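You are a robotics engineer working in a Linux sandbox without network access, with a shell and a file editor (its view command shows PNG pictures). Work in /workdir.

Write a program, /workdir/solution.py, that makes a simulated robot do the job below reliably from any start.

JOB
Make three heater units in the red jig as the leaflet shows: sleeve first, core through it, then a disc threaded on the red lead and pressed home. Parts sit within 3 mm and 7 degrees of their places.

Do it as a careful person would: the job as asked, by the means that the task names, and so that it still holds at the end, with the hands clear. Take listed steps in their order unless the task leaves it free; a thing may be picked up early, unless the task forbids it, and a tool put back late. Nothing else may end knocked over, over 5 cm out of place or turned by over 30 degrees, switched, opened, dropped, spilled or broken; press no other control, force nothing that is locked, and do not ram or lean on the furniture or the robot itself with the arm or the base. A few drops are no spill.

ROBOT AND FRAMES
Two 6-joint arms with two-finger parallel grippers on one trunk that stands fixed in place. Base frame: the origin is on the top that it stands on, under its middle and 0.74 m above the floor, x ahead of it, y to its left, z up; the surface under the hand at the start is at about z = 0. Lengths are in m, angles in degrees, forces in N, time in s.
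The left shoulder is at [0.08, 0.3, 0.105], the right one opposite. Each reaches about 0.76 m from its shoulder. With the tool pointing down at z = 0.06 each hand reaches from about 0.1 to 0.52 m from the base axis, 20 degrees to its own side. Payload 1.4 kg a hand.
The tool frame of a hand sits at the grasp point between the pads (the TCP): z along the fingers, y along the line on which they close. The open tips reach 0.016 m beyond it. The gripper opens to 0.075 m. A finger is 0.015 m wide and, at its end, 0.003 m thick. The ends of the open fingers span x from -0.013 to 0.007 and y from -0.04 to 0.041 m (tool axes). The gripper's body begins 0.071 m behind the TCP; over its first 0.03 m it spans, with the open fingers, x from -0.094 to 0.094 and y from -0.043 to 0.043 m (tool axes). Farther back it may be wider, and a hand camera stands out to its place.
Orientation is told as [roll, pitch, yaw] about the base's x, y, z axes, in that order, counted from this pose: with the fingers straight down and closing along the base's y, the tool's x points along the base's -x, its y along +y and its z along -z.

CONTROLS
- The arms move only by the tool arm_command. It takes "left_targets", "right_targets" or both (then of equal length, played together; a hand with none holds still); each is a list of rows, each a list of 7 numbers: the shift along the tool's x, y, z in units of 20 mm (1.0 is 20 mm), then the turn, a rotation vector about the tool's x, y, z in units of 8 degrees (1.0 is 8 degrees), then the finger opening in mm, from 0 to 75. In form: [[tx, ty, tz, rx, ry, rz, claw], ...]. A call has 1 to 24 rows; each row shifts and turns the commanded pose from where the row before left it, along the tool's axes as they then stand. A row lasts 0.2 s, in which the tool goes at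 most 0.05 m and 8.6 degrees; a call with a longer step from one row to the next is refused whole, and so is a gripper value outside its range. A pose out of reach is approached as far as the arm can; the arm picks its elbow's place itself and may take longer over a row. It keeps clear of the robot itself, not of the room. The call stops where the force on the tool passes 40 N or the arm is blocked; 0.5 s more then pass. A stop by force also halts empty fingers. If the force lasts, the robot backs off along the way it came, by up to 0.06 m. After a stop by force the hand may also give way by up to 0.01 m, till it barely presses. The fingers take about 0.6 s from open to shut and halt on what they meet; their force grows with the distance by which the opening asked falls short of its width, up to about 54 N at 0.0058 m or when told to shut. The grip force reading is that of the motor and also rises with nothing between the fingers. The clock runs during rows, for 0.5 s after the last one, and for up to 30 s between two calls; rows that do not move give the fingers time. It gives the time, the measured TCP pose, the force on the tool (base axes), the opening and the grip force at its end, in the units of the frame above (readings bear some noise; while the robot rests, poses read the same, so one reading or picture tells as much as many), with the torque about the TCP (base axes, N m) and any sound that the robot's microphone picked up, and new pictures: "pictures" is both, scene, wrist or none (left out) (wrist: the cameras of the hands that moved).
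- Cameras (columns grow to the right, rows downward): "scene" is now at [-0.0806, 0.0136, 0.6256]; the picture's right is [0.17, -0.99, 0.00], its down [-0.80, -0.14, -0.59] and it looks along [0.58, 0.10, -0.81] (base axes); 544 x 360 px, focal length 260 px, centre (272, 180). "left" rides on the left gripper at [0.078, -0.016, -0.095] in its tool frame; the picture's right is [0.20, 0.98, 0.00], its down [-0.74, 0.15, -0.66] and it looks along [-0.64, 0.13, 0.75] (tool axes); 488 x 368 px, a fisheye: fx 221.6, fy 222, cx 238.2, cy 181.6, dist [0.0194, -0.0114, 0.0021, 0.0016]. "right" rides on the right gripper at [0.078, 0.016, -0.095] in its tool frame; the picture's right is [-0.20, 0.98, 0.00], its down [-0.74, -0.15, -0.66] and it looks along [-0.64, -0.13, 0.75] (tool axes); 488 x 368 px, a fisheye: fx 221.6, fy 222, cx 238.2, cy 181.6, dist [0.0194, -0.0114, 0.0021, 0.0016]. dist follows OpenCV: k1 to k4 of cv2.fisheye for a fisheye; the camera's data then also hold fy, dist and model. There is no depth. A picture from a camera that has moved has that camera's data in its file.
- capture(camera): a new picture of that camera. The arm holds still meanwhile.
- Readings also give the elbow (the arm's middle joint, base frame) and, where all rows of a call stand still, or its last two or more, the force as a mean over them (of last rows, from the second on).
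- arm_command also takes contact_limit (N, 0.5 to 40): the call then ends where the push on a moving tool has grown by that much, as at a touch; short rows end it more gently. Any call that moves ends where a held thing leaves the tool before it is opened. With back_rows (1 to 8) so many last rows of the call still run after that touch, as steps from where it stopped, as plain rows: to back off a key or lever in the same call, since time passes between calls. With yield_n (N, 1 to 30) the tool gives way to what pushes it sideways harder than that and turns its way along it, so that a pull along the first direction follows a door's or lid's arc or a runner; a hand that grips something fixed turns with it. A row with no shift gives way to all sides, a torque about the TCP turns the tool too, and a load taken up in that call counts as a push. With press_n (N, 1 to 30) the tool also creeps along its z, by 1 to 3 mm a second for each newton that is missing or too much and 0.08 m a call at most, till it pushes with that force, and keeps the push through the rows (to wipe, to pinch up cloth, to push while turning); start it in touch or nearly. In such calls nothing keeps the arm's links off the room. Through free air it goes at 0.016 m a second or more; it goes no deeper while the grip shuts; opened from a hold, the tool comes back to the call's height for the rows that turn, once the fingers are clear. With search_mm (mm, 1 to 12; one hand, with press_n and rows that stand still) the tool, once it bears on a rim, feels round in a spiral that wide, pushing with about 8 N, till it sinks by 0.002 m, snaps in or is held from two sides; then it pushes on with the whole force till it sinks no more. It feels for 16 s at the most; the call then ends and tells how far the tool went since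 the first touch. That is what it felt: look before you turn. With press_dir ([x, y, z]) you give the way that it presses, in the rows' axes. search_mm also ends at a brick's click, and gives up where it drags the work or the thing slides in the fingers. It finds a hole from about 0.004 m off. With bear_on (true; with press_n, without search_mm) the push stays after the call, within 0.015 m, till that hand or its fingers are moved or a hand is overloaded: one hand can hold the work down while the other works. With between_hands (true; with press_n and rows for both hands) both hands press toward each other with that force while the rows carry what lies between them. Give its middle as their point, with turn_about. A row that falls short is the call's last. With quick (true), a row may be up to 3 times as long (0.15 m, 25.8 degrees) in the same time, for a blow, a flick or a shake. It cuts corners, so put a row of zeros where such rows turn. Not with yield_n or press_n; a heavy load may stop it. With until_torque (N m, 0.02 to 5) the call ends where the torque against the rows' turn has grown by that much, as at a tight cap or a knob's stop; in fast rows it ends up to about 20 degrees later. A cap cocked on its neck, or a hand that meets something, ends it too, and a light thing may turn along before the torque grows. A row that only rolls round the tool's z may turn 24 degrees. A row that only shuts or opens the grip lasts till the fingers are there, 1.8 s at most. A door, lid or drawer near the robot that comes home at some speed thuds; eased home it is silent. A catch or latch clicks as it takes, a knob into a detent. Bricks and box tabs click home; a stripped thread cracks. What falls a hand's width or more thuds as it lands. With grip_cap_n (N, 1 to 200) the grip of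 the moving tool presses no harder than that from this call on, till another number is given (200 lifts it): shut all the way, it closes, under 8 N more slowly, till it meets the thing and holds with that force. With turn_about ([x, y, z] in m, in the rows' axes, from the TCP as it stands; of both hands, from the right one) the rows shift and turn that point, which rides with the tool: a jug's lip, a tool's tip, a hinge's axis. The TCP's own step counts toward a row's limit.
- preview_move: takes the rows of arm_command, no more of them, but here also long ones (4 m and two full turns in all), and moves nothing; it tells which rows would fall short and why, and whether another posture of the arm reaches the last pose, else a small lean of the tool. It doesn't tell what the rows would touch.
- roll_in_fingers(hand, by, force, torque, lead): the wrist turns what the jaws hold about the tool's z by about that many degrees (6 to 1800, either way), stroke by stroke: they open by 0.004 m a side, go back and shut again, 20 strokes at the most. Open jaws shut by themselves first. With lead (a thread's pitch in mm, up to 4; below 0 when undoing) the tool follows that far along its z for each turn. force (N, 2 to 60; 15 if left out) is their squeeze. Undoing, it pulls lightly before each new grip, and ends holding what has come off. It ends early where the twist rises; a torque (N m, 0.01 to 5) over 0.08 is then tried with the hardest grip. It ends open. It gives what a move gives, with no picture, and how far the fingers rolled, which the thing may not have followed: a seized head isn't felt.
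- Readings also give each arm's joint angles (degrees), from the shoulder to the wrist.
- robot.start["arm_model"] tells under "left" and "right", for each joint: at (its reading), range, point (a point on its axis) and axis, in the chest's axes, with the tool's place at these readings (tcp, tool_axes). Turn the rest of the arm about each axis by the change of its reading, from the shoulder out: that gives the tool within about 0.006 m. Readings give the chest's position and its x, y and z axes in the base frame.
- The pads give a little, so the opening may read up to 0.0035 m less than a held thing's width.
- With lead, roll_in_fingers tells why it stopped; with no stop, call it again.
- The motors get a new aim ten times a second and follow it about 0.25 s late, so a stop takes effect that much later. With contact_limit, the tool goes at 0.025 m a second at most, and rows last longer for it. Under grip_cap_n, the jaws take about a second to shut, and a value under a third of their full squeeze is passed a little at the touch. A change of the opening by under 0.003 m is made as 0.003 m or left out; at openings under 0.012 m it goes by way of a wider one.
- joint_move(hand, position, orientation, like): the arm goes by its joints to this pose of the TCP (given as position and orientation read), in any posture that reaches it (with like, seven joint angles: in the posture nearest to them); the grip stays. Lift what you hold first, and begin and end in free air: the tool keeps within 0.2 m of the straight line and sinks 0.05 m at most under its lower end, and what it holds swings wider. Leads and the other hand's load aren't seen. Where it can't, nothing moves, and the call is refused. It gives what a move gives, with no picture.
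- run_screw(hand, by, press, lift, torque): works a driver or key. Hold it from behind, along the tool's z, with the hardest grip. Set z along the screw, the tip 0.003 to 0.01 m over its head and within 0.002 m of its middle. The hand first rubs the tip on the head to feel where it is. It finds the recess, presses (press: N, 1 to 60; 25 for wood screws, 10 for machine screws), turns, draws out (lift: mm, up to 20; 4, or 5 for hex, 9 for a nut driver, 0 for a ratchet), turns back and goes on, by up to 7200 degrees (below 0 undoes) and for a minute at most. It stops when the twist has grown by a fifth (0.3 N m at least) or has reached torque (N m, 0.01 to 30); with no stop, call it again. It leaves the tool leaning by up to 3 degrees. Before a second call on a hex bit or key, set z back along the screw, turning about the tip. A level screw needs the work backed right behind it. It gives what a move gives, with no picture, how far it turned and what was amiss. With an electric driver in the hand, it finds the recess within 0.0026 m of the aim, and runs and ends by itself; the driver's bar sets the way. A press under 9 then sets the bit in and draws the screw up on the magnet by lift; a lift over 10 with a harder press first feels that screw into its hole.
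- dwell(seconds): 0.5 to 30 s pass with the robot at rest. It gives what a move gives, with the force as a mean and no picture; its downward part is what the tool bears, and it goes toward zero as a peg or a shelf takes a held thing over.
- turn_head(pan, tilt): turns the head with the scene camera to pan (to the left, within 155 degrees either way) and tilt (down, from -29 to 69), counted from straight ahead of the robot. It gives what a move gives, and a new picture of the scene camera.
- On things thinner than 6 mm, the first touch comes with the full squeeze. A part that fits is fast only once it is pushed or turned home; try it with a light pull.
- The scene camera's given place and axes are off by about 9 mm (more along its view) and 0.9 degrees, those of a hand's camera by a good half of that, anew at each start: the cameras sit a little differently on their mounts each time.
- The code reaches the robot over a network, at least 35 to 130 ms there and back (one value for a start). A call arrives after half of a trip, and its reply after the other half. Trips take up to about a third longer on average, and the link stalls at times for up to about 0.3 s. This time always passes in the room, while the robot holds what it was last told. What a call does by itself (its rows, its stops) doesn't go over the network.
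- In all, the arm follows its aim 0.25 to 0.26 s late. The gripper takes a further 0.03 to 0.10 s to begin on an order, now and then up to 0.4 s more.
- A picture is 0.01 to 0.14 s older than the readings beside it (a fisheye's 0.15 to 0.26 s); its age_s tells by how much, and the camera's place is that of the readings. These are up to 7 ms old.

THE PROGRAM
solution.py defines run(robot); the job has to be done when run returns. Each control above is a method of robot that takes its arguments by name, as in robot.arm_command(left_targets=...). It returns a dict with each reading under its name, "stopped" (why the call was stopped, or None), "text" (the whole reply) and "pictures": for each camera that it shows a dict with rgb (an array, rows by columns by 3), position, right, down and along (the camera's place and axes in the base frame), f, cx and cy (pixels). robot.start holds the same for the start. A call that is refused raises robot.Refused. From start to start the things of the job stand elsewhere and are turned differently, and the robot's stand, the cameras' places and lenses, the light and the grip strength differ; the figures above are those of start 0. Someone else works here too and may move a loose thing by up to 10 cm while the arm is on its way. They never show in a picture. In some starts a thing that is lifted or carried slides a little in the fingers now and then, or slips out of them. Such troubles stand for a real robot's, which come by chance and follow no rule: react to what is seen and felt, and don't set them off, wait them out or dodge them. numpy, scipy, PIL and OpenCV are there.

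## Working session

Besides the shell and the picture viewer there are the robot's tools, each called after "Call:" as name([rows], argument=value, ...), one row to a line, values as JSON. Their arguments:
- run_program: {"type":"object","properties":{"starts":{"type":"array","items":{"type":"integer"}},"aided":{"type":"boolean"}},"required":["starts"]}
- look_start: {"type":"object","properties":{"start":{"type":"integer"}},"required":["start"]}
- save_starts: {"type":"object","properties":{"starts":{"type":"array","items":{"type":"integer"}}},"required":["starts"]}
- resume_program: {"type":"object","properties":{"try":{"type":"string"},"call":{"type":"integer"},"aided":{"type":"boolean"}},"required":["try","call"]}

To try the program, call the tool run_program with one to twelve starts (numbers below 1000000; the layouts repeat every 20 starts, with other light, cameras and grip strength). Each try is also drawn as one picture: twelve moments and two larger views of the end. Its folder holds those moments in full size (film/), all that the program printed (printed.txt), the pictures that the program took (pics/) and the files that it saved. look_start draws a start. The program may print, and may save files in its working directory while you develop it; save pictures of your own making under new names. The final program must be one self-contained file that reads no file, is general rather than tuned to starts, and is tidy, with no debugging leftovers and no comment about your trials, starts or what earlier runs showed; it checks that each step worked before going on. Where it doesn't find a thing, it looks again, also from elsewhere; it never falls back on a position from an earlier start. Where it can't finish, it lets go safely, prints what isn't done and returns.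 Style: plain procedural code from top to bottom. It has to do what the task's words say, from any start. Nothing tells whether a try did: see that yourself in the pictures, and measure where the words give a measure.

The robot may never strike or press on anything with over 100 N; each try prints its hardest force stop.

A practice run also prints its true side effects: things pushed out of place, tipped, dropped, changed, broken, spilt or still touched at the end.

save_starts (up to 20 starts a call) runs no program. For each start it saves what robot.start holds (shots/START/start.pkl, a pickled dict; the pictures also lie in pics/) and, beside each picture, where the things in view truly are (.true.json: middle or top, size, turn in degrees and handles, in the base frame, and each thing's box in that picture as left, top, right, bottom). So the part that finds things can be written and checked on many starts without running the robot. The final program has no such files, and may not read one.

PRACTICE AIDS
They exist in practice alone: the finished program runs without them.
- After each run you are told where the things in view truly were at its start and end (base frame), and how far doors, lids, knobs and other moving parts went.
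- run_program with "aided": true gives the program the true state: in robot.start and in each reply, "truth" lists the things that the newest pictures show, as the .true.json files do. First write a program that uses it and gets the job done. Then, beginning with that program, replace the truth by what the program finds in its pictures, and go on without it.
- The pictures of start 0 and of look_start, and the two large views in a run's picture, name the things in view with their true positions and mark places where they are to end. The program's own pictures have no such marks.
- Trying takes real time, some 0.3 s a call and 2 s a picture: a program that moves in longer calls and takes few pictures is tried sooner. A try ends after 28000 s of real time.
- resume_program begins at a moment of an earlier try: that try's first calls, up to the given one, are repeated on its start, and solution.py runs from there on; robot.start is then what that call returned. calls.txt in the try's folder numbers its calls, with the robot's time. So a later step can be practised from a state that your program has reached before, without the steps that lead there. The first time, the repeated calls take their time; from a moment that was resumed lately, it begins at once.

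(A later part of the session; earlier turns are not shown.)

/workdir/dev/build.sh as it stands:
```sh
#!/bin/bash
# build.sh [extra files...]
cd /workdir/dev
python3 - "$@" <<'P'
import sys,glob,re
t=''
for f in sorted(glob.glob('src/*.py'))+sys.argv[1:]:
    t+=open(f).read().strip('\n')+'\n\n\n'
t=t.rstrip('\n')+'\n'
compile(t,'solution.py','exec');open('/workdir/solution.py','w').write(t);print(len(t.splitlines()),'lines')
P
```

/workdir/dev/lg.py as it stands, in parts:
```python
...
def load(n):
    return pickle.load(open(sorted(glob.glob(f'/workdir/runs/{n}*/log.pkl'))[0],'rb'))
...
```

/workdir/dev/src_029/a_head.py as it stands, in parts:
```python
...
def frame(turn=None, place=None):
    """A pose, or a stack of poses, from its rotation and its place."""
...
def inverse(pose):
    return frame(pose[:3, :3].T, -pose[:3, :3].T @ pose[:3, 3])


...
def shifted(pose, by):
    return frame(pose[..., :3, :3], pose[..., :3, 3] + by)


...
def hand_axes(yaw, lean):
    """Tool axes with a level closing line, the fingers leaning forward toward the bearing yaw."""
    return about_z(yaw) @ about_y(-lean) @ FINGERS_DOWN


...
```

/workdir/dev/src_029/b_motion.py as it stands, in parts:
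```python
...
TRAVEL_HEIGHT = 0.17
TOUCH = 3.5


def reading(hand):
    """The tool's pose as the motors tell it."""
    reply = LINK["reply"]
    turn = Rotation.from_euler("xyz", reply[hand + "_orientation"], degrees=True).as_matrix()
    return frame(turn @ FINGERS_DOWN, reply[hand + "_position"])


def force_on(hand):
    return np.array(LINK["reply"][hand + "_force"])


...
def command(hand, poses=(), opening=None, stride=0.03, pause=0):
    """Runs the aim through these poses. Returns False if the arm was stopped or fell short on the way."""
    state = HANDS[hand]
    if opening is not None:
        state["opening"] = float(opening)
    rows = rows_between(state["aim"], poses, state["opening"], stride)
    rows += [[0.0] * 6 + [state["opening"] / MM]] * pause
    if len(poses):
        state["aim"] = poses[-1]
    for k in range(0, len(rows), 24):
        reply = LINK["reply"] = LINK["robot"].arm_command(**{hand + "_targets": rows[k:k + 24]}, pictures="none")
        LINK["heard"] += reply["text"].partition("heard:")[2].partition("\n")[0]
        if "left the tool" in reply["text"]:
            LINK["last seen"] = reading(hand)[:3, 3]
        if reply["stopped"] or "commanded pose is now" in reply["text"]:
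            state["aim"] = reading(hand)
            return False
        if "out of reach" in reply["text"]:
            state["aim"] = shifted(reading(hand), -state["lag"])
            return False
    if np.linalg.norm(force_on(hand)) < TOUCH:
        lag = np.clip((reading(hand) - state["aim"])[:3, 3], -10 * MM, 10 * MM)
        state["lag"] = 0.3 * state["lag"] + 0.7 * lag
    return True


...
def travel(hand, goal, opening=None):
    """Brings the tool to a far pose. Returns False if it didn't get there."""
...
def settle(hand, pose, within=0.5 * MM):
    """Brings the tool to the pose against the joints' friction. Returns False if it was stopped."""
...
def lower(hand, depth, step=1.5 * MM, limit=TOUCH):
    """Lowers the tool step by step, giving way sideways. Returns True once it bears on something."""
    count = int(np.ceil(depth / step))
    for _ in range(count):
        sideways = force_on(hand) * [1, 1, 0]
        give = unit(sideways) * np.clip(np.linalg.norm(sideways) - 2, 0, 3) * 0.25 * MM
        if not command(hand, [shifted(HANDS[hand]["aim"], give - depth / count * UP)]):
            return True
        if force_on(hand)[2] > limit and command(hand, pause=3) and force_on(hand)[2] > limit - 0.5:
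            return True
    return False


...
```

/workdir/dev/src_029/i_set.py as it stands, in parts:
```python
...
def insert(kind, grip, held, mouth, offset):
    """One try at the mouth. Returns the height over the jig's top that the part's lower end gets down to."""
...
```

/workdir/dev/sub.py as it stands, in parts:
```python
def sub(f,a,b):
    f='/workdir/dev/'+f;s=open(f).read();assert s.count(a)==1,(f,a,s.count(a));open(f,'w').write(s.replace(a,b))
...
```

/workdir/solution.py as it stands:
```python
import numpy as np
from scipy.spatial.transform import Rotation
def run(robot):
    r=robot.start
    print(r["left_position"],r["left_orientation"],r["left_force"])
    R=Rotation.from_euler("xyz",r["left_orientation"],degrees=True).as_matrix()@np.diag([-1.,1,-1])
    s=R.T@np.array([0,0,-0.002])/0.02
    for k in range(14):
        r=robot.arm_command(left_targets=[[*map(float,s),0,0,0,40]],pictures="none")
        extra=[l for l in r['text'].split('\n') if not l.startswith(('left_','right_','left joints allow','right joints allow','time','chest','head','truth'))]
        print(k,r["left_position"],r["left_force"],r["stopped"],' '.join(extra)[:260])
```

Call:
resume_program(try="032_start481250", call=506, aided=true)

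```text
start 481250: the program ran to its end; ended at 546 s after 14 calls; force stops 0; side effects: none; picture: runs/034_start481250/film.png
truly, at the start (base frame, m): large sleeve middle [0.303, -0.124, 0.019], turned -91.0 degrees; large core middle [0.472, -0.051, 0.047], turned -106.0 degrees; large sleeve middle [0.301, -0.176, 0.019], turned -91.0 degrees; large core middle [0.463, -0.102, 0.047], turned -97.0 degrees; large sleeve middle [0.3, -0.228, 0.019], turned -91.0 degrees; large core middle [0.456, -0.154, 0.047], turned -88.0 degrees; large disc middle [0.264, 0.327, 0.008], turned -80.0 degrees; large disc middle [0.309, 0.383, 0.008], turned -80.0 degrees; shallow disc tray middle [0.264, 0.357, 0.008], turned -78.0 degrees; sleeve holder middle [0.301, -0.176, 0.008], turned -91.0 degrees; core holder middle [0.463, -0.103, 0.013], turned -99.0 degrees; small carton middle [0.707, -0.32, 0.04], turned -93.0 degrees; leaflet middle [0.641, 0.026, 0.133], turned -88.0 degrees; small carton middle [0.697, 0.5, 0.05], turned -86.0 degrees
truly, at the end (base frame, m): large core middle [0.326, 0.136, 0.047], turned -95.0 degrees; large disc middle [0.264, 0.327, 0.008], turned -80.0 degrees; large disc middle [0.309, 0.383, 0.008], turned -80.0 degrees; shallow disc tray middle [0.264, 0.357, 0.008], turned -78.0 degrees; sleeve holder middle [0.301, -0.176, 0.008], turned -91.0 degrees; core holder middle [0.463, -0.103, 0.013], turned -99.0 degrees; yellow tray middle [0.277, -0.835, 0.013], turned -90.0 degrees; small carton middle [0.707, -0.32, 0.04], turned -93.0 degrees
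[0.2112, 0.3824, 0.0533] [-0.2, -17.6, -10.0] [0.3, -0.4, -0.3]
0 [0.2116, 0.3827, 0.0527] [0.2, -1.7, 0.0] None 
1 [0.2111, 0.3826, 0.0509] [-0.2, -0.8, -0.5] None 
2 [0.2111, 0.3826, 0.0483] [0.2, -0.7, 0.3] None 
3 [0.2116, 0.3822, 0.0467] [0.1, -0.1, -0.1] None 
4 [0.2112, 0.3823, 0.0452] [-0.5, 0.1, -0.2] None 
5 [0.2113, 0.3823, 0.0428] [0.3, 0.1, 0.2] None 
6 [0.2117, 0.3827, 0.0412] [-0.7, -1.1, 0.0] None 
7 [0.2126, 0.3826, 0.0388] [-0.3, 0.4, 0.2] None 
8 [0.2122, 0.3828, 0.037] [0.0, -0.4, 0.0] None 
9 [0.2117, 0.3825, 0.0345] [0.2, -0.2, -0.5] None 
10 [0.211, 0.3825, 0.0327] [0.7, 0.6, 0.7] None 
11 [0.21, 0.3825, 0.0316] [-0.1, 0.5, 0.0] None 
12 [0.2095, 0.3831, 0.0292] [1.5, -0.2, 0.4] None 
13 [0.2095, 0.3831, 0.0271] [0.6, 1.1, 1.1] None
```

```bash
cd /workdir; sed -n 474,497p runs/032_start481250/calls.txt | awk '{printf "%s:%s:%s ",$1,$2,substr($4,1,3)}'
```

```text
474:502.5:arm 475:503.3:arm 476:503.4:cap 477:504.3:arm 478:505.2:arm 479:506.0:arm 480:506.9:arm 481:507.8:arm 482:508.6:arm 483:509.4:arm 484:510.3:arm 485:511.1:arm 486:512.0:arm 487:512.8:arm 488:513.7:arm 489:514.5:arm 490:515.4:arm 491:516.2:arm 492:517.0:arm 493:517.9:arm 494:518.1:pre 495:523.1:arm 496:523.2:cap 497:524.2:pre 
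```

Call:
resume_program(try="032_start481250", call=477, aided=true)

```text
start 481250: the program ran to its end; ended at 516 s after 14 calls; force stops 0; side effects: none; picture: runs/035_start481250/film.png
truly, at the start (base frame, m): large sleeve middle [0.303, -0.124, 0.019], turned -91.0 degrees; large core middle [0.472, -0.051, 0.047], turned -106.0 degrees; large sleeve middle [0.301, -0.176, 0.019], turned -91.0 degrees; large core middle [0.463, -0.102, 0.047], turned -97.0 degrees; large sleeve middle [0.3, -0.228, 0.019], turned -91.0 degrees; large core middle [0.456, -0.154, 0.047], turned -88.0 degrees; large disc middle [0.264, 0.327, 0.008], turned -80.0 degrees; large disc middle [0.309, 0.383, 0.008], turned -80.0 degrees; shallow disc tray middle [0.264, 0.357, 0.008], turned -78.0 degrees; sleeve holder middle [0.301, -0.176, 0.008], turned -91.0 degrees; core holder middle [0.463, -0.103, 0.013], turned -99.0 degrees; small carton middle [0.707, -0.32, 0.04], turned -93.0 degrees; leaflet middle [0.641, 0.026, 0.133], turned -88.0 degrees; small carton middle [0.697, 0.5, 0.05], turned -86.0 degrees
truly, at the end (base frame, m): large core middle [0.326, 0.136, 0.047], turned -95.0 degrees; large disc middle [0.264, 0.327, 0.008], turned -80.0 degrees; large disc middle [0.309, 0.383, 0.008], turned -80.0 degrees; shallow disc tray middle [0.264, 0.357, 0.008], turned -78.0 degrees; sleeve holder middle [0.301, -0.176, 0.008], turned -91.0 degrees; core holder middle [0.463, -0.103, 0.013], turned -99.0 degrees; yellow tray middle [0.277, -0.835, 0.013], turned -90.0 degrees; small carton middle [0.707, -0.32, 0.04], turned -93.0 degrees
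[0.2149, 0.382, 0.0328] [-1.3, -7.6, 10.3] [0.2, -0.5, 0.2]
0 [0.2148, 0.3818, 0.031] [0.1, -1.7, 0.1] None 
1 [0.2146, 0.3812, 0.0282] [0.1, -0.5, -0.7] None 
2 [0.2151, 0.3817, 0.0268] [-0.7, -1.1, 0.1] None 
3 [0.215, 0.3817, 0.0268] [-0.9, -0.3, 0.1] None 
4 [0.2151, 0.3817, 0.0268] [0.2, -0.5, 0.0] None 
5 [0.2151, 0.3817, 0.0268] [-1.7, 0.0, 0.5] None 
6 [0.2151, 0.3817, 0.0268] [0.5, -0.6, 1.0] None 
7 [0.2151, 0.3817, 0.0268] [0.2, -0.9, -0.9] None 
8 [0.2151, 0.3817, 0.0268] [-0.4, -0.9, 0.2] None 
9 [0.2151, 0.3817, 0.0268] [-0.2, -0.2, -0.3] None 
10 [0.2151, 0.3817, 0.0268] [0.8, -0.4, 0.0] None 
11 [0.2157, 0.3818, 0.0253] [1.0, 0.3, 1.0] None 
12 [0.2155, 0.3818, 0.0243] [-0.2, -0.8, -0.9] None 
13 [0.2155, 0.3818, 0.0243] [0.5, 0.0, 0.4] None
```

```bash
cd /workdir/dev; ./build.sh; grep -n VERBOSE debug.py | head -3; python3 - <<'P'
import glob,re,numpy as np
for pre in('0[01]','02[0-4]','02[5-8]','031'):
    v=[]
    for f in glob.glob(f'/workdir/runs/{pre}*/log.txt'):
        for m in re.finditer(r'\. (?:left|right) (\d+) lag \[([^\]]*)\] \[([^\]]*)\]',open(f).read()):
            l=np.array(m.group(2).split(),float);F=np.array(m.group(3).replace(',',' ').split(),float)
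            if np.linalg.norm(F)<3.5: v.append((np.linalg.norm(l),f.split('/')[-2]))
    if v:
        a=np.array([x[0] for x in v]);print(pre,len(a),np.percentile(a,[50,99,99.9,100]).round(1),sorted({x[1] for x in v if x[0]>6})[:12])
P
```

```text
1623 lines
32:                if VERBOSE:
71:VERBOSE = True
0[01] 19908 [  2.2  61.3 276.5 498.3] ['011_start0', '012_start0', '013_start1', '013_start15', '013_start5', '015_start1', '015_start15', '015_start2', '015_start3', '015_start4', '015_start5', '016_start15']
02[0-4] 21016 [  2.4 123.6 323.3 611. ] ['020_start0', '020_start1', '020_start2', '020_start25', '020_start3', '020_start9', '021_start0', '021_start1', '021_start2', '021_start25', '021_start3', '021_start9']
02[5-8] 9281 [  2.3  28.   96.2 158.2] ['025_start1303', '025_start1305', '025_start1315', '025_start143', '025_start25', '025_start265', '025_start35', '025_start415', '027_start265', '028_start2015', '028_start2025', '028_start2040']
031 5277 [  2.    6.8  84.  130. ] ['031_start4306', '031_start6006', '031_start6218', '031_start6316', '031_start6505', '031_start6615', '031_start6701', '031_start6804', '031_start6912', '031_start7003']
```

```bash
cd /workdir/dev; python3 - <<'P'
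import glob,re,numpy as np
for pre in('02[5-8]','03[13]'):
    v=[]
    for f in glob.glob(f'/workdir/runs/{pre}*/log.txt'):
        for m in re.finditer(r'(\d+) +[\d.]+ +\. (?:left|right) (\d+) lag \[([^\]]*)\] \[([^\]]*)\]',open(f).read()):
            l=np.array(m.group(3).split(),float);F=np.array(m.group(4).replace(',',' ').split(),float)
            if np.linalg.norm(F)<3.5 and m.group(2)!='24': v.append((np.linalg.norm(l),f.split('/')[-2][4:],m.group(1),m.group(2),l))
    a=np.array([x[0] for x in v]);print(pre,len(a),np.percentile(a,[50,90,99,99.9,100]).round(1))
    w={}
    for x in v:
        if x[0]>7: w.setdefault(x[1],[]).append(x)
    for k,xs in w.items(): 
        x=max(xs,key=lambda x:x[0]);print(' ',k,len(xs),'first',xs[0][2],'max at',x[2],'rows',x[3],x[4].round(0))
P
```

```text
02[5-8] 8917 [ 2.3  5.8 12.5 13.  13.6]
  start2025 1 first 407 max at 407 rows 17 [ 3.  6. -3.]
  start1305 630 first 89 max at 650 rows 1 [6. 9. 8.]
  start143 7 first 536 max at 603 rows 4 [-3.  5.  5.]
  start2128 3 first 565 max at 565 rows 3 [5. 5. 4.]
  start25 5 first 515 max at 515 rows 1 [2. 7. 0.]
03[13] 5498 [2.  3.9 6.  6.7 7.1]
  start6505 1 first 526 max at 526 rows 1 [-1.  6.  4.]
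```

```bash
cd /workdir/dev; python3 - <<'P'
from sub import sub
sub('src/b_motion.py','''        lag = np.clip((reading(hand) - state["aim"])[:3, 3], -10 * MM, 10 * MM)
        state["lag"] = 0.3 * state["lag"] + 0.7 * lag
''','''        lag = (reading(hand) - state["aim"])[:3, 3]
        if np.linalg.norm(lag) > LONGEST_LAG:
            state["aim"], state["lag"] = reading(hand), np.zeros(3)
            return False
        state["lag"] = 0.3 * state["lag"] + 0.7 * lag
''')
sub('src/b_motion.py','''TOUCH = 3.5
''','''TOUCH = 3.5

# A free tool that ends farther than this from its aim was held back, to keep the arm clear of the robot.
LONGEST_LAG = 0.010
''')
sub('src/b_motion.py','''give - depth / count * UP)]):
            return True
''','''give - depth / count * UP)]):
            return bool(LINK["reply"]["stopped"])
''')
P
cat > x_stall.py <<'P'
def run(robot):
    LINK.update(robot=robot, reply=robot.start, heard="")
    for hand, side in (("left", 1), ("right", -1)):
        HANDS[hand] = {"base": np.array([0.06, 0.3 * side, 0.0]), "aim": reading(hand), "busy": True,
                       "opening": 0.040, "tilt": np.eye(3), "lag": np.zeros(3)}
    print("lower", lower("left", 0.031, 2 * MM), np.round(1e3 * reading("left")[:3, 3], 1), HANDS["left"]["lag"])
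    goal = frame(hand_axes(-10.0, 15.0), [0.211, 0.384, 0.07])
    print("travel", travel("left", goal), np.round(1e3 * (reading("left") - goal)[:3, 3], 1))
    goal = shifted(goal, -0.03 * UP)
    print("settle", settle("left", goal), np.round(1e3 * (reading("left") - goal)[:3, 3], 1))
    print("lower", lower("left", 0.031, 2 * MM), np.round(1e3 * reading("left")[:3, 3], 1), force_on("left"))
P
./build.sh x_stall.py
```

```text
1642 lines
```

Call:
resume_program(try="032_start481250", call=477, aided=true)

```text
start 481250: the program ran to its end; ended at 532 s after 27 calls; force stops 0; side effects: thr tray is still touched; picture: runs/036_start481250/film.png
truly, at the start (base frame, m): large sleeve middle [0.303, -0.124, 0.019], turned -91.0 degrees; large core middle [0.472, -0.051, 0.047], turned -106.0 degrees; large sleeve middle [0.301, -0.176, 0.019], turned -91.0 degrees; large core middle [0.463, -0.102, 0.047], turned -97.0 degrees; large sleeve middle [0.3, -0.228, 0.019], turned -91.0 degrees; large core middle [0.456, -0.154, 0.047], turned -88.0 degrees; large disc middle [0.264, 0.327, 0.008], turned -80.0 degrees; large disc middle [0.309, 0.383, 0.008], turned -80.0 degrees; shallow disc tray middle [0.264, 0.357, 0.008], turned -78.0 degrees; sleeve holder middle [0.301, -0.176, 0.008], turned -91.0 degrees; core holder middle [0.463, -0.103, 0.013], turned -99.0 degrees; small carton middle [0.707, -0.32, 0.04], turned -93.0 degrees; leaflet middle [0.641, 0.026, 0.133], turned -88.0 degrees; small carton middle [0.697, 0.5, 0.05], turned -86.0 degrees
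truly, at the end (base frame, m): large sleeve middle [0.327, 0.135, 0.031], turned -75.0 degrees; large core middle [0.326, 0.136, 0.047], turned -95.0 degrees; large disc middle [0.215, 0.378, 0.008], turned -80.0 degrees; large disc middle [0.264, 0.327, 0.008], turned -80.0 degrees; large disc middle [0.309, 0.383, 0.008], turned -80.0 degrees; shallow disc tray middle [0.264, 0.357, 0.008], turned -78.0 degrees; sleeve holder middle [0.301, -0.176, 0.008], turned -91.0 degrees; core holder middle [0.463, -0.103, 0.013], turned -99.0 degrees; yellow tray middle [0.277, -0.835, 0.013], turned -90.0 degrees; small carton middle [0.707, -0.32, 0.04], turned -93.0 degrees
lower False [214.3 381.9  26.4] [0. 0. 0.]
travel True [2.4 2.2 1.2]
settle True [-0.1  0.  -0.2]
lower True [210.2 384.3  22.9] [ 0.3 -1.  10.5]
```

```bash
cd /workdir/dev; ./build.sh; awk 'length>120' ../solution.py | wc -l; cp ../solution.py final_037.py; md5sum ../solution.py
```

```text
1629 lines
0
0da88f94df0bb001f29c199abce4d97d  ../solution.py
```

Call:
run_program(starts=[610010,620105,630215,640303,650409,660518,670601,680707,690812,700914,711016,721120])

```text
start 610010: the program ran to its end; ended at 658 s after 704 calls; force stops 0; side effects: none; picture: runs/037_start610010/film.png
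truly, at the start (base frame, m): large sleeve middle [0.303, -0.124, 0.019], turned -91.0 degrees; large core middle [0.472, -0.051, 0.047], turned -106.0 degrees; large sleeve middle [0.301, -0.176, 0.019], turned -91.0 degrees; large core middle [0.463, -0.102, 0.047], turned -97.0 degrees; large sleeve middle [0.3, -0.228, 0.019], turned -91.0 degrees; large core middle [0.456, -0.154, 0.047], turned -88.0 degrees; large disc middle [0.215, 0.378, 0.008], turned -80.0 degrees; large disc middle [0.264, 0.327, 0.008], turned -80.0 degrees; large disc middle [0.309, 0.383, 0.008], turned -80.0 degrees; shallow disc tray middle [0.264, 0.357, 0.008], turned -78.0 degrees; sleeve holder middle [0.301, -0.176, 0.008], turned -91.0 degrees; core holder middle [0.463, -0.103, 0.013], turned -99.0 degrees; small carton middle [0.707, -0.32, 0.04], turned -93.0 degrees; leaflet middle [0.641, 0.026, 0.133], turned -88.0 degrees; small carton middle [0.697, 0.5, 0.05], turned -86.0 degrees
truly, at the end (base frame, m): large sleeve middle [0.327, 0.08, 0.031], turned -87.0 degrees; large core middle [0.326, 0.136, 0.046], turned -95.0 degrees; large sleeve middle [0.327, 0.025, 0.031], turned -79.0 degrees; large core middle [0.326, 0.08, 0.046], turned -90.0 degrees; large sleeve middle [0.327, 0.135, 0.031], turned -95.0 degrees; large core middle [0.326, 0.026, 0.046], turned -76.0 degrees; large disc middle [0.325, 0.081, 0.061], turned -142.0 degrees; large disc middle [0.326, 0.137, 0.061], turned -118.0 degrees; large disc middle [0.325, 0.027, 0.061], turned -99.0 degrees; shallow disc tray middle [0.265, 0.358, 0.008], turned -78.0 degrees; sleeve holder middle [0.301, -0.175, 0.008], turned -91.0 degrees; core holder middle [0.463, -0.103, 0.013], turned -99.0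 degrees; small carton middle [0.697, 0.5, 0.05], turned -86.0 degrees; yellow tray middle [0.277, -0.835, 0.013], turned -90.0 degrees; small carton middle [0.707, -0.32, 0.04], turned -93.0 degrees
Unit 1 is done.
Unit 2 is done.
Unit 3 is done.

start 620105: the program ran to its end; ended at 1030 s after 1056 calls; force stops 0; side effects: none; picture: runs/037_start620105/film.png
truly, at the start (base frame, m): large core middle [0.365, 0.132, 0.047], turned -107.0 degrees; large core middle [0.354, 0.081, 0.047], turned -98.0 degrees; large core middle [0.347, 0.029, 0.047], turned -89.0 degrees; leaflet middle [0.52, 0.219, 0.133], turned -89.0 degrees; small carton middle [0.557, -0.17, 0.04], turned -93.0 degrees; core holder middle [0.355, 0.08, 0.013], turned -100.0 degrees; shallow disc tray middle [0.102, 0.504, 0.008], turned -91.0 degrees; small carton middle [0.547, 0.65, 0.05], turned -86.0 degrees; sleeve holder middle [0.103, 0.012, 0.008], turned -102.0 degrees
truly, at the end (base frame, m): large sleeve middle [0.177, 0.175, 0.031], turned -90.0 degrees; large core middle [0.178, 0.23, 0.047], turned -2.0 degrees; large sleeve middle [0.177, 0.23, 0.031], turned -48.0 degrees; large core middle [0.177, 0.286, 0.046], turned -48.0 degrees; large sleeve middle [0.177, 0.285, 0.031], turned -6.0 degrees; large core middle [0.178, 0.174, 0.047], turned -90.0 degrees; large disc middle [0.179, 0.23, 0.061], turned 166.0 degrees; large disc middle [0.178, 0.287, 0.061], turned -114.0 degrees; large disc middle [0.178, 0.174, 0.061], turned -164.0 degrees; shallow disc tray middle [0.102, 0.504, 0.008], turned -91.0 degrees; yellow tray middle [0.127, -0.685, 0.013], turned -90.0 degrees; small carton middle [0.557, -0.17, 0.04], turned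 -93.0 degrees; small carton middle [0.547, 0.65, 0.05], turned -86.0 degrees; packet middle [0.177, -0.835, 0.015], turned -76.0 degrees
Unit 1 is done.
Unit 2 is done.
Unit 3 is done.

start 630215: the program ran to its end; ended at 596 s after 624 calls; force stops 0; side effects: none; picture: runs/037_start630215/film.png
truly, at the start (base frame, m): leaflet middle [0.482, 0.179, 0.133], turned -99.0 degrees; small carton middle [0.557, -0.17, 0.04], turned -93.0 degrees; core holder middle [0.25, 0.068, 0.013], turned -94.0 degrees; shallow disc tray middle [0.171, 0.529, 0.008], turned -64.0 degrees; small carton middle [0.547, 0.65, 0.05], turned -86.0 degrees; sleeve holder middle [0.107, -0.012, 0.008], turned -104.0 degrees
truly, at the end (base frame, m): large sleeve middle [0.177, 0.175, 0.031], turned -46.0 degrees; large core middle [0.176, 0.231, 0.046], turned -90.0 degrees; large sleeve middle [0.177, 0.23, 0.031], turned -44.0 degrees; large core middle [0.177, 0.176, 0.046], turned -91.0 degrees; large sleeve middle [0.177, 0.285, 0.031], turned 16.0 degrees; large core middle [0.179, 0.286, 0.046], turned 19.0 degrees; large disc middle [0.179, 0.286, 0.061], turned -124.0 degrees; large disc middle [0.175, 0.232, 0.061], turned -124.0 degrees; large disc middle [0.177, 0.177, 0.061], turned -124.0 degrees; shallow disc tray middle [0.171, 0.529, 0.008], turned -64.0 degrees; yellow tray middle [0.127, -0.685, 0.013], turned -90.0 degrees; small carton middle [0.557, -0.17, 0.04], turned -93.0 degrees; small carton middle [0.547, 0.65, 0.05], turned -86.0 degrees; packet middle [0.177, -0.835, 0.015], turned -76.0 degrees
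Unit 1 is done.
Unit 2 is done.
Unit 3 is done.

start 640303: the program ran to its end; ended at 609 s after 604 calls; force stops 0; side effects: none; picture: runs/037_start640303/film.png
truly, at the start (base frame, m): large core middle [0.375, 0.111, 0.047], turned -122.0 degrees; large core middle [0.351, 0.065, 0.047], turned -113.0 degrees; large core middle [0.331, 0.017, 0.047], turned -104.0 degrees; large disc middle [0.236, 0.41, 0.008], turned -117.0 degrees; large disc middle [0.244, 0.34, 0.008], turned -117.0 degrees; large disc middle [0.314, 0.359, 0.008], turned -117.0 degrees; shallow disc tray middle [0.263, 0.365, 0.008], turned -115.0 degrees; leaflet middle [0.531, 0.153, 0.133], turned -89.0 degrees; small carton middle [0.557, -0.22, 0.04], turned -93.0 degrees; core holder middle [0.352, 0.064, 0.013], turned -115.0 degrees; small carton middle [0.547, 0.6, 0.05], turned -86.0 degrees; sleeve holder middle [0.098, -0.108, 0.008], turned -86.0 degrees
truly, at the end (base frame, m): large sleeve middle [0.177, 0.235, 0.031], turned 0.0 degrees; large core middle [0.178, 0.125, 0.047], turned -90.0 degrees; large sleeve middle [0.177, 0.18, 0.031], turned -90.0 degrees; large core middle [0.178, 0.179, 0.047], turned -90.0 degrees; large sleeve middle [0.177, 0.125, 0.031], turned -90.0 degrees; large core middle [0.178, 0.236, 0.047], turned -91.0 degrees; large disc middle [0.178, 0.178, 0.061], turned -166.0 degrees; large disc middle [0.178, 0.237, 0.061], turned -86.0 degrees; large disc middle [0.178, 0.125, 0.061], turned -130.0 degrees; shallow disc tray middle [0.263, 0.365, 0.008], turned -115.0 degrees; small carton middle [0.557, -0.22, 0.04], turned -93.0 degrees; yellow tray middle [0.127, -0.735, 0.013], turned -90.0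 degrees; small carton middle [0.547, 0.6, 0.05], turned -86.0 degrees; sleeve holder middle [0.098, -0.108, 0.008], turned -86.0 degrees
Unit 1 is done.
Unit 2 is done.
Unit 3 is done.

start 650409: the program ran to its end; ended at 688 s after 674 calls; force stops 0; side effects: none; picture: runs/037_start650409/film.png
truly, at the start (base frame, m): large core middle [0.419, 0.019, 0.047], turned -101.0 degrees; large core middle [0.413, -0.032, 0.047], turned -92.0 degrees; large core middle [0.411, -0.084, 0.047], turned -83.0 degrees; large disc middle [0.255, 0.329, 0.008], turned -73.0 degrees; large disc middle [0.292, 0.39, 0.008], turned -73.0 degrees; shallow disc tray middle [0.252, 0.359, 0.008], turned -71.0 degrees; leaflet middle [0.651, 0.209, 0.133], turned -89.0 degrees; core holder middle [0.414, -0.033, 0.013], turned -94.0 degrees; small carton middle [0.707, -0.22, 0.04], turned -93.0 degrees; sleeve holder middle [0.21, -0.051, 0.008], turned -120.0 degrees; small carton middle [0.697, 0.6, 0.05], turned -86.0 degrees
truly, at the end (base frame, m): large sleeve middle [0.327, 0.18, 0.031], turned -90.0 degrees; large core middle [0.328, 0.235, 0.047], turned -101.0 degrees; large sleeve middle [0.327, 0.235, 0.031], turned -101.0 degrees; large core middle [0.328, 0.124, 0.047], turned 0.0 degrees; large sleeve middle [0.327, 0.125, 0.031], turned -90.0 degrees; large core middle [0.326, 0.181, 0.046], turned -90.0 degrees; large disc middle [0.328, 0.124, 0.061], turned -27.0 degrees; large disc middle [0.325, 0.182, 0.061], turned -102.0 degrees; large disc middle [0.329, 0.235, 0.061], turned -102.0 degrees; shallow disc tray middle [0.252, 0.36, 0.008], turned -71.0 degrees; yellow tray middle [0.277, -0.735, 0.013], turned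 -90.0 degrees; sleeve holder middle [0.21, -0.05, 0.008], turned -120.0 degrees; core holder middle [0.414, -0.033, 0.013], turned -94.0 degrees
Unit 1 is done.
Unit 2 is done.
Unit 3 is done.

start 660518: the program ran to its end; ended at 643 s after 679 calls; force stops 0; side effects: none; picture: runs/037_start660518/film.png
truly, at the start (base frame, m): large core middle [0.52, -0.024, 0.047], turned -123.0 degrees; large core middle [0.496, -0.069, 0.047], turned -114.0 degrees; large core middle [0.475, -0.117, 0.047], turned -105.0 degrees; large disc middle [0.209, 0.463, 0.008], turned -75.0 degrees; large disc middle [0.263, 0.417, 0.008], turned -75.0 degrees; shallow disc tray middle [0.26, 0.448, 0.008], turned -73.0 degrees; core holder middle [0.496, -0.07, 0.013], turned -116.0 degrees; small carton middle [0.707, -0.22, 0.04], turned -93.0 degrees; sleeve holder middle [0.213, -0.01, 0.008], turned -118.0 degrees
truly, at the end (base frame, m): large sleeve middle [0.327, 0.235, 0.031], turned -88.0 degrees; large core middle [0.326, 0.126, 0.046], turned -91.0 degrees; large sleeve middle [0.327, 0.18, 0.031], turned -89.0 degrees; large core middle [0.328, 0.179, 0.047], turned -90.0 degrees; large sleeve middle [0.327, 0.125, 0.031], turned -90.0 degrees; large core middle [0.328, 0.235, 0.046], turned -90.0 degrees; large disc middle [0.329, 0.234, 0.061], turned -86.0 degrees; large disc middle [0.328, 0.179, 0.061], turned -106.0 degrees; large disc middle [0.325, 0.127, 0.061], turned -116.0 degrees; shallow disc tray middle [0.26, 0.448, 0.008], turned -73.0 degrees; yellow tray middle [0.277, -0.735, 0.013], turned -90.0 degrees; leaflet middle [0.635, 0.268, 0.133], turned -81.0 degrees
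Unit 1 is done.
Unit 2 is done.
Unit 3 is done.

start 670601: the program ran to its end; ended at 683 s after 698 calls; force stops 0; side effects: none; picture: runs/037_start670601/film.png
truly, at the start (base frame, m): large core middle [0.49, -0.063, 0.047], turned -87.0 degrees; large core middle [0.497, -0.114, 0.047], turned -78.0 degrees; large core middle [0.508, -0.165, 0.047], turned -69.0 degrees; large disc middle [0.28, 0.314, 0.008], turned -72.0 degrees; large disc middle [0.335, 0.271, 0.008], turned -72.0 degrees; large disc middle [0.371, 0.333, 0.008], turned -72.0 degrees; shallow disc tray middle [0.331, 0.301, 0.008], turned -70.0 degrees; core holder middle [0.498, -0.115, 0.013], turned -80.0 degrees; sleeve holder middle [0.2, -0.155, 0.008], turned -87.0 degrees; leaflet middle [0.662, 0.119, 0.133], turned -87.0 degrees; small carton middle [0.707, -0.32, 0.04], turned -93.0 degrees; small carton middle [0.697, 0.5, 0.05], turned -86.0 degrees
truly, at the end (base frame, m): large sleeve middle [0.327, 0.135, 0.031], turned -80.0 degrees; large core middle [0.327, 0.027, 0.046], turned -82.0 degrees; large sleeve middle [0.327, 0.025, 0.031], turned -82.0 degrees; large core middle [0.328, 0.135, 0.047], turned -80.0 degrees; large sleeve middle [0.327, 0.08, 0.031], turned -76.0 degrees; large core middle [0.326, 0.082, 0.046], turned -76.0 degrees; large disc middle [0.329, 0.135, 0.061], turned -93.0 degrees; large disc middle [0.326, 0.082, 0.061], turned -57.0 degrees; large disc middle [0.327, 0.027, 0.061], turned -78.0 degrees; shallow disc tray middle [0.331, 0.301, 0.008], turned -70.0 degrees; sleeve holder middle [0.2, -0.155, 0.008], turned -87.0 degrees; core holder middle [0.498, -0.115, 0.013], turned -80.0 degrees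; small carton middle [0.697, 0.5, 0.05], turned -86.0 degrees; yellow tray middle [0.277, -0.835, 0.013], turned -90.0 degrees; small carton middle [0.707, -0.32, 0.04], turned -93.0 degrees
Unit 1 is done.
Unit 2 is done.
Unit 3 is done.

start 680707: the program ran to its end; ended at 643 s after 644 calls; force stops 0; side effects: none; picture: runs/037_start680707/film.png
truly, at the start (base frame, m): large core middle [0.434, -0.112, 0.047], turned -109.0 degrees; large core middle [0.422, -0.162, 0.047], turned -100.0 degrees; large core middle [0.413, -0.213, 0.047], turned -91.0 degrees; large disc middle [0.277, 0.333, 0.008], turned -110.0 degrees; large disc middle [0.295, 0.265, 0.008], turned -110.0 degrees; large disc middle [0.361, 0.293, 0.008], turned -110.0 degrees; shallow disc tray middle [0.309, 0.292, 0.008], turned -108.0 degrees; core holder middle [0.423, -0.163, 0.013], turned -102.0 degrees; sleeve holder middle [0.238, -0.17, 0.008], turned -108.0 degrees; leaflet middle [0.616, 0.148, 0.133], turned -91.0 degrees; small carton middle [0.707, -0.32, 0.04], turned -93.0 degrees; small carton middle [0.697, 0.5, 0.05], turned -86.0 degrees
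truly, at the end (base frame, m): large sleeve middle [0.327, 0.135, 0.031], turned -49.0 degrees; large core middle [0.326, 0.135, 0.046], turned -91.0 degrees; large sleeve middle [0.327, 0.08, 0.031], turned -79.0 degrees; large core middle [0.327, 0.079, 0.047], turned -79.0 degrees; large sleeve middle [0.327, 0.025, 0.031], turned -79.0 degrees; large core middle [0.325, 0.025, 0.046], turned -80.0 degrees; large disc middle [0.325, 0.024, 0.061], turned -120.0 degrees; large disc middle [0.327, 0.078, 0.061], turned -100.0 degrees; large disc middle [0.325, 0.135, 0.061], turned -118.0 degrees; shallow disc tray middle [0.31, 0.292, 0.008], turned -108.0 degrees; sleeve holder middle [0.238, -0.17, 0.008], turned -108.0 degrees; core holder middle [0.423, -0.163, 0.013], turned -102.0 degrees; yellow tray middle [0.277, -0.835, 0.013], turned -90.0 degrees; small carton middle [0.697, 0.5, 0.05], turned -86.0 degrees; leaflet middle [0.616, 0.148, 0.133], turned -91.0 degrees
Unit 1 is done.
Unit 2 is done.
Unit 3 is done.

start 690812: the program ran to its end; ended at 620 s after 646 calls; force stops 0; side effects: none; picture: runs/037_start690812/film.png
truly, at the start (base frame, m): large core middle [0.414, -0.241, 0.047], turned -109.0 degrees; large sleeve middle [0.252, -0.217, 0.019], turned -66.0 degrees; large core middle [0.402, -0.291, 0.047], turned -100.0 degrees; large sleeve middle [0.273, -0.264, 0.019], turned -66.0 degrees; large core middle [0.393, -0.342, 0.047], turned -91.0 degrees; large disc middle [0.313, 0.25, 0.008], turned -114.0 degrees; large disc middle [0.326, 0.181, 0.008], turned -114.0 degrees; large disc middle [0.394, 0.204, 0.008], turned -114.0 degrees; core holder middle [0.403, -0.292, 0.013], turned -102.0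 degrees; shallow disc tray middle [0.343, 0.207, 0.008], turned -112.0 degrees; sleeve holder middle [0.252, -0.217, 0.008], turned -66.0 degrees; small carton middle [0.697, 0.4, 0.05], turned -86.0 degrees; small carton middle [0.707, -0.42, 0.04], turned -93.0 degrees; leaflet middle [0.643, 0.013, 0.133], turned -97.0 degrees
truly, at the end (base frame, m): large sleeve middle [0.327, 0.035, 0.031], turned -88.0 degrees; large core middle [0.326, -0.02, 0.047], turned -90.0 degrees; large sleeve middle [0.327, -0.075, 0.031], turned -81.0 degrees; large core middle [0.326, 0.036, 0.046], turned -90.0 degrees; large sleeve middle [0.327, -0.02, 0.031], turned -72.0 degrees; large core middle [0.327, -0.076, 0.047], turned -80.0 degrees; large disc middle [0.327, -0.077, 0.061], turned -107.0 degrees; large disc middle [0.326, 0.037, 0.061], turned -113.0 degrees; large disc middle [0.325, -0.019, 0.061], turned -93.0 degrees; core holder middle [0.402, -0.292, 0.013], turned -102.0 degrees; sleeve holder middle [0.253, -0.218, 0.008], turned -66.0 degrees; shallow disc tray middle [0.343, 0.207, 0.008], turned -112.0 degrees; small carton middle [0.697, 0.4, 0.05], turned -86.0 degrees; small carton middle [0.707, -0.42, 0.04], turned -93.0 degrees
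Unit 1 is done.
Unit 2 is done.
Unit 3 is done.

start 700914: the program ran to its end; ended at 642 s after 695 calls; force stops 0; side effects: none; picture: runs/037_start700914/film.png
truly, at the start (base frame, m): large core middle [0.481, 0.032, 0.047], turned -128.0 degrees; large core middle [0.452, -0.011, 0.047], turned -119.0 degrees; large core middle [0.427, -0.057, 0.047], turned -110.0 degrees; large disc middle [0.349, 0.473, 0.008], turned -75.0 degrees; large disc middle [0.402, 0.427, 0.008], turned -75.0 degrees; shallow disc tray middle [0.4, 0.457, 0.008], turned -73.0 degrees; leaflet middle [0.656, 0.209, 0.133], turned -92.0 degrees; core holder middle [0.453, -0.012, 0.013], turned -121.0 degrees; small carton middle [0.707, -0.22, 0.04], turned -93.0 degrees; sleeve holder middle [0.23, -0.006, 0.008], turned -108.0 degrees; small carton middle [0.697, 0.6, 0.05], turned -86.0 degrees
truly, at the end (base frame, m): large sleeve middle [0.327, 0.18, 0.031], turned -90.0 degrees; large core middle [0.328, 0.126, 0.046], turned -91.0 degrees; large sleeve middle [0.327, 0.125, 0.031], turned -89.0 degrees; large core middle [0.328, 0.234, 0.047], turned -90.0 degrees; large sleeve middle [0.327, 0.235, 0.031], turned -90.0 degrees; large core middle [0.328, 0.181, 0.046], turned -91.0 degrees; large disc middle [0.329, 0.233, 0.061], turned -106.0 degrees; large disc middle [0.328, 0.127, 0.061], turned -93.0 degrees; large disc middle [0.328, 0.182, 0.061], turned -103.0 degrees; shallow disc tray middle [0.401, 0.455, 0.008], turned -73.0 degrees; yellow tray middle [0.277, -0.735, 0.013], turned -90.0 degrees
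Unit 1 is done.
Unit 2 is done.
Unit 3 is done.

start 711016: the program ran to its end; ended at 657 s after 640 calls; force stops 0; side effects: none; picture: runs/037_start711016/film.png
truly, at the start (base frame, m): large core middle [0.485, -0.107, 0.047], turned -74.0 degrees; large core middle [0.504, -0.156, 0.047], turned -65.0 degrees; large disc middle [0.35, 0.308, 0.008], turned -83.0 degrees; large disc middle [0.397, 0.256, 0.008], turned -83.0 degrees; shallow disc tray middle [0.398, 0.286, 0.008], turned -81.0 degrees; core holder middle [0.505, -0.156, 0.013], turned -67.0 degrees; sleeve holder middle [0.208, -0.115, 0.008], turned -95.0 degrees; small carton middle [0.707, -0.32, 0.04], turned -93.0 degrees; leaflet middle [0.676, 0.08, 0.133], turned -90.0 degrees; small carton middle [0.697, 0.5, 0.05], turned -86.0 degrees
truly, at the end (base frame, m): large sleeve middle [0.327, 0.135, 0.031], turned -77.0 degrees; large core middle [0.326, 0.025, 0.046], turned -90.0 degrees; large sleeve middle [0.327, 0.08, 0.031], turned -80.0 degrees; large core middle [0.328, 0.135, 0.047], turned -77.0 degrees; large sleeve middle [0.327, 0.025, 0.031], turned -90.0 degrees; large core middle [0.328, 0.08, 0.047], turned -80.0 degrees; large disc middle [0.329, 0.134, 0.061], turned -90.0 degrees; large disc middle [0.329, 0.08, 0.061], turned -73.0 degrees; large disc middle [0.325, 0.025, 0.061], turned -83.0 degrees; shallow disc tray middle [0.398, 0.286, 0.008], turned -81.0 degrees; sleeve holder middle [0.208, -0.114, 0.008], turned -95.0 degrees; core holder middle [0.505, -0.156, 0.013], turned -67.0 degrees; yellow tray middle [0.277, -0.835, 0.013], turned -90.0 degrees; small carton middle [0.697, 0.5, 0.05], turned -86.0 degrees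; small carton middle [0.707, -0.32, 0.04], turned -93.0 degrees
Unit 1 is done.
Unit 2 is done.
Unit 3 is done.

start 721120: the program ran to its end; ended at 625 s after 670 calls; force stops 0; side effects: none; picture: runs/037_start721120/film.png
truly, at the start (base frame, m): large sleeve middle [0.334, -0.19, 0.019], turned -123.0 degrees; large core middle [0.476, -0.094, 0.047], turned -120.0 degrees; large sleeve middle [0.306, -0.234, 0.019], turned -123.0 degrees; large core middle [0.454, -0.141, 0.047], turned -111.0 degrees; large sleeve middle [0.278, -0.278, 0.019], turned -123.0 degrees; large core middle [0.435, -0.189, 0.047], turned -102.0 degrees; large disc middle [0.296, 0.24, 0.008], turned -66.0 degrees; large disc middle [0.356, 0.204, 0.008], turned -66.0 degrees; large disc middle [0.385, 0.27, 0.008], turned -66.0 degrees; shallow disc tray middle [0.348, 0.234, 0.008], turned -64.0 degrees; sleeve holder middle [0.306, -0.234, 0.008], turned -123.0 degrees; core holder middle [0.455, -0.142, 0.013], turned -113.0 degrees; small carton middle [0.697, 0.4, 0.05], turned -86.0 degrees; leaflet middle [0.64, -0.07, 0.133], turned -95.0 degrees; small carton middle [0.707, -0.42, 0.04], turned -93.0 degrees
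truly, at the end (base frame, m): large sleeve middle [0.327, 0.035, 0.031], turned -90.0 degrees; large core middle [0.328, -0.02, 0.047], turned -90.0 degrees; large sleeve middle [0.327, -0.075, 0.031], turned -91.0 degrees; large core middle [0.328, -0.075, 0.047], turned 180.0 degrees; large sleeve middle [0.327, -0.02, 0.031], turned -90.0 degrees; large core middle [0.328, 0.035, 0.047], turned -90.0 degrees; large disc middle [0.329, -0.02, 0.061], turned -54.0 degrees; large disc middle [0.329, -0.074, 0.061], turned -46.0 degrees; large disc middle [0.328, 0.035, 0.061], turned -75.0 degrees; sleeve holder middle [0.305, -0.237, 0.008], turned -123.0 degrees; shallow disc tray middle [0.349, 0.233, 0.008], turned -63.0 degrees; core holder middle [0.455, -0.142, 0.013], turned -113.0 degrees; small carton middle [0.697, 0.4, 0.05], turned -86.0 degrees; small carton middle [0.707, -0.42, 0.04], turned -93.0 degrees
Unit 1 is done.
Unit 2 is done.
Unit 3 is done.
```

```bash
cd /workdir; cat > dev/path.py <<'P'
"path.py RUN [a b]: where the hand was at each picture, from the pictures' json (works for final builds)"
import glob,json,numpy as np,sys
sys.path.insert(0,'/workdir/dev');import final_037 as S
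from scipy.spatial.transform import Rotation as R
def eye(f):
    d=json.load(open(f));return S.frame(R.from_matrix(np.c_[d['right'],d['down'],d['along']]).as_matrix(),d['position'])
P=f'/workdir/runs/{sys.argv[1]}/pics/';a,b=map(int,sys.argv[2:4]) if len(sys.argv)>2 else (0,9999)
M={h:S.inverse(S.frame(S.FINGERS_DOWN,[0.398,s*0.298,0.131]))@eye(P+f'000_{h}.json') for h,s in(('left',1),('right',-1))}
last=None;out=[]
for f in sorted(glob.glob(P+'*t.json'),key=lambda f:int(f.split('/')[-1].split('_')[0])):
    n,h=f.split('/')[-1][:-5].split('_');n=int(n)
    if a<=n<=b:
        T=eye(f)@S.inverse(M[h]);ang=R.from_matrix(T[:3,:3]@S.FINGERS_DOWN).as_euler('ZYX',degrees=True);p=T[:3,3]*1e3
        if len(sys.argv)>2 or last is None or np.linalg.norm(p[:2]-last[:2])>30: out.append('%d%s(%.0f,%.0f,%.0f|%.0f,%.0f)'%(n,h[0].upper(),*p,ang[0],-ang[1]));last=p
print(' '.join(out))
P
python3 dev/path.py 037_start620105
```

```text
0L(398,298,131|0,-0) 0R(398,-298,131|0,-0) 1L(398,298,131|-0,0) 2R(398,-298,131|0,0) 7L(290,451,190|10,58) 14R(290,-449,188|-10,57) 25L(211,169,138|-41,6) 30L(249,234,139|15,2) 39R(98,-23,141|82,18) 48L(322,93,139|-39,13) 54L(95,25,88|-59,-3) 57L(129,33,55|-59,-4) 67L(178,241,97|-0,-4) 123L(109,-16,90|-83,-6) 140L(182,299,100|19,-6) 199L(133,87,95|-35,17) 212L(173,182,104|-22,16) 268L(368,149,115|-25,10) 281L(183,305,129|29,13) 564L(134,100,118|-70,9) 580L(331,111,138|-35,12) 583L(128,117,138|-40,13) 592L(201,84,74|-57,-5) 622L(132,87,72|-13,-1) 636L(332,115,136|-34,13) 639L(119,113,137|-43,14) 653R(147,88,94|-9,-41) 655R(108,71,96|-10,-41) 687R(200,238,128|93,49) 689R(171,228,135|93,49) 749L(357,98,111|-22,5) 762L(166,302,148|43,15) 778L(187,281,87|41,5) 827L(346,45,116|-3,21) 837L(168,182,134|-3,25) 853L(186,208,81|-4,25) 895L(101,500,138|77,9) 900L(112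,455,63|89,2) 905L(119,496,136|71,8) 910L(174,468,63|88,8) 933L(187,308,132|58,10) 975L(163,498,63|69,14) 1001L(171,181,132|-3,17) 1041L(73,512,62|98,16) 1065L(182,253,133|-2,17)
```

```bash
cd /workdir; python3 dev/path.py 037_start620105 265 385; python3 - <<'P'
import glob,cv2,numpy as np
def tile(f):
    im=cv2.imread(f)[70:250,150:330];im=cv2.resize(im,(300,300),interpolation=cv2.INTER_CUBIC)
    cv2.putText(im,f.split('/')[-1][:-4],(3,14),0,0.5,(0,255,255),1);return im
A=[f for f in sorted(glob.glob('runs/037_start620105/pics/*.png')) if 268<=int(f.split('/')[-1].split('_')[0])<=360]
T=[tile(f) for f in A[1:13]]
cv2.imwrite('v/a.png',np.vstack([np.hstack(T[i:i+4]) for i in range(0,12,4)]))
P
```

```text
268L(368,149,115|-25,10) 272L(367,143,68|-25,10) 274L(368,143,55|-25,10) 281L(183,305,129|29,13) 283L(175,287,123|28,13) 285L(176,293,124|29,14) 296L(182,281,83|28,14) 302L(184,298,102|29,7) 307L(181,292,102|29,7) 313L(182,294,102|29,7) 319L(182,295,98|29,7) 321L(183,295,127|29,7) 330L(189,281,85|29,8) 340L(183,295,104|29,7) 347L(182,293,103|29,7) 360L(181,293,86|29,7) 362L(181,293,126|29,7) 371L(188,281,85|29,7) 377L(181,295,105|29,7) 379L(180,292,102|29,7)
```

View /workdir/v/a.png

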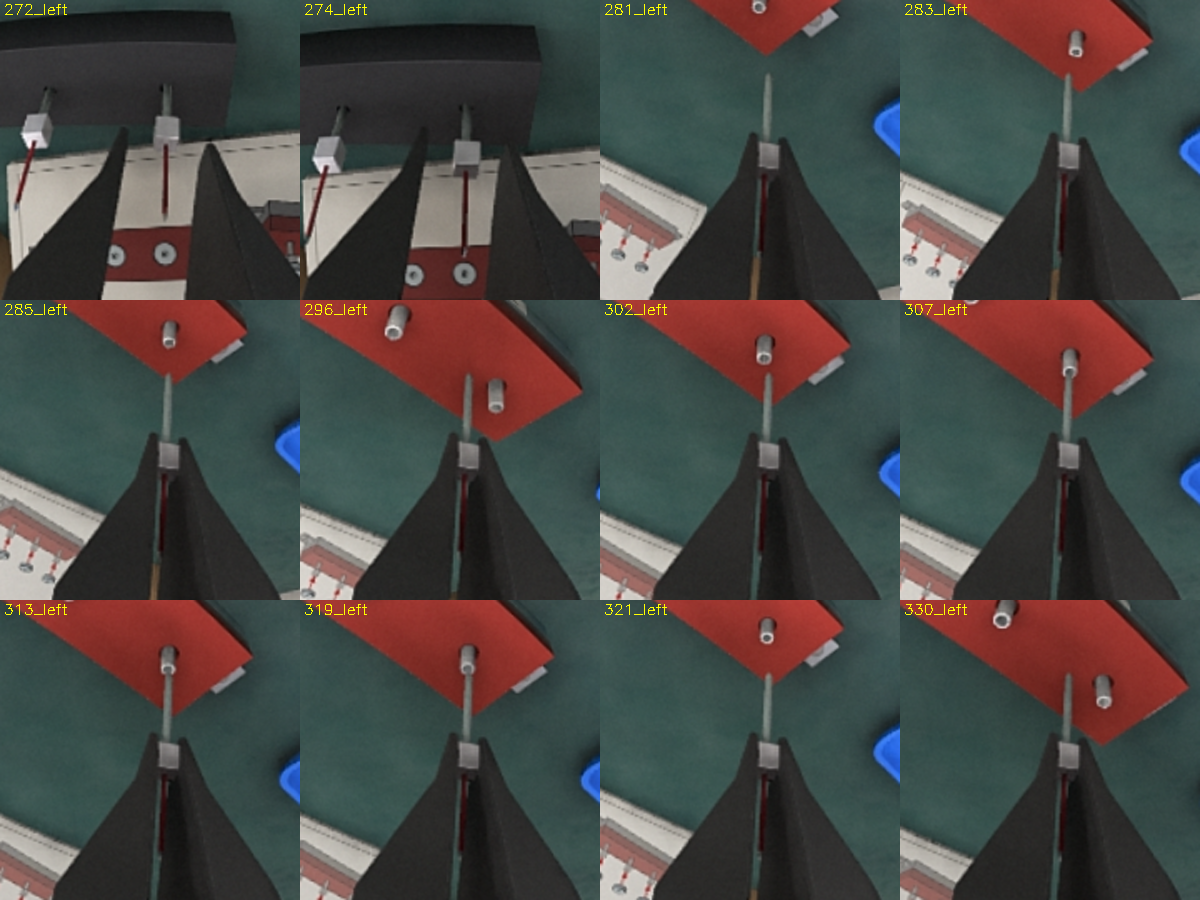

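```bash
cd /workdir; python3 dev/path.py 037_start620105 379 562 | tr -d 'L' | sed 's/|[^)]*)/)/g'; python3 - <<'P'
import glob,cv2,numpy as np,json
fs=[f for f in sorted(glob.glob('runs/037_start620105/pics/*.png')) if 296<=int(f.split('/')[-1].split('_')[0])<=562]
z=[json.load(open(f[:-4]+'.json'))['position'][2] for f in fs]
ends=[i for i in range(len(fs)) if i==len(fs)-1 or (z[i+1]>0.2 and z[i]<0.2)]
def tile(f):
    im=cv2.imread(f)[75:150,215:290];im=cv2.resize(im,(150,150),interpolation=cv2.INTER_CUBIC)
    cv2.putText(im,f.split('/')[-1][:3],(3,14),0,0.5,(0,255,255),1);return im
print([round(x*1e3) for x in z])
hi=max(z)-0.012
ends=[i for i in range(1,len(fs)) if i==len(fs)-1 or (z[i+1]>hi and z[i]<hi)]
cv2.imwrite('v/a.png',np.vstack([np.hstack([tile(fs[i+d]) for i in ends]) for d in(-1,0)]))
P
```

```text
379(180,292,102) 393(180,293,83) 395(179,293,127) 405(185,282,85) 413(183,296,104) 420(182,293,102) 426(184,293,99) 428(184,292,126) 438(187,281,85) 444(181,296,104) 449(180,293,103) 454(180,294,102) 459(180,295,99) 461(180,295,127) 470(187,281,85) 476(182,294,104) 479(182,292,102) 493(180,292,83) 495(180,292,127) 504(186,281,85) 512(179,295,104) 514(178,292,103) 519(178,291,99) 521(179,291,125) 531(188,281,85) 536(184,296,104) 543(182,293,102) 547(183,295,103) 554(183,294,102) 559(183,294,99)
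[155, 186, 186, 185, 182, 210, 168, 189, 187, 170, 210, 169, 189, 186, 167, 211, 168, 189, 187, 183, 211, 169, 189, 187, 187, 184, 212, 169, 188, 186, 168, 211, 169, 189, 187, 183, 210, 168, 189, 187, 187, 187, 184]
```

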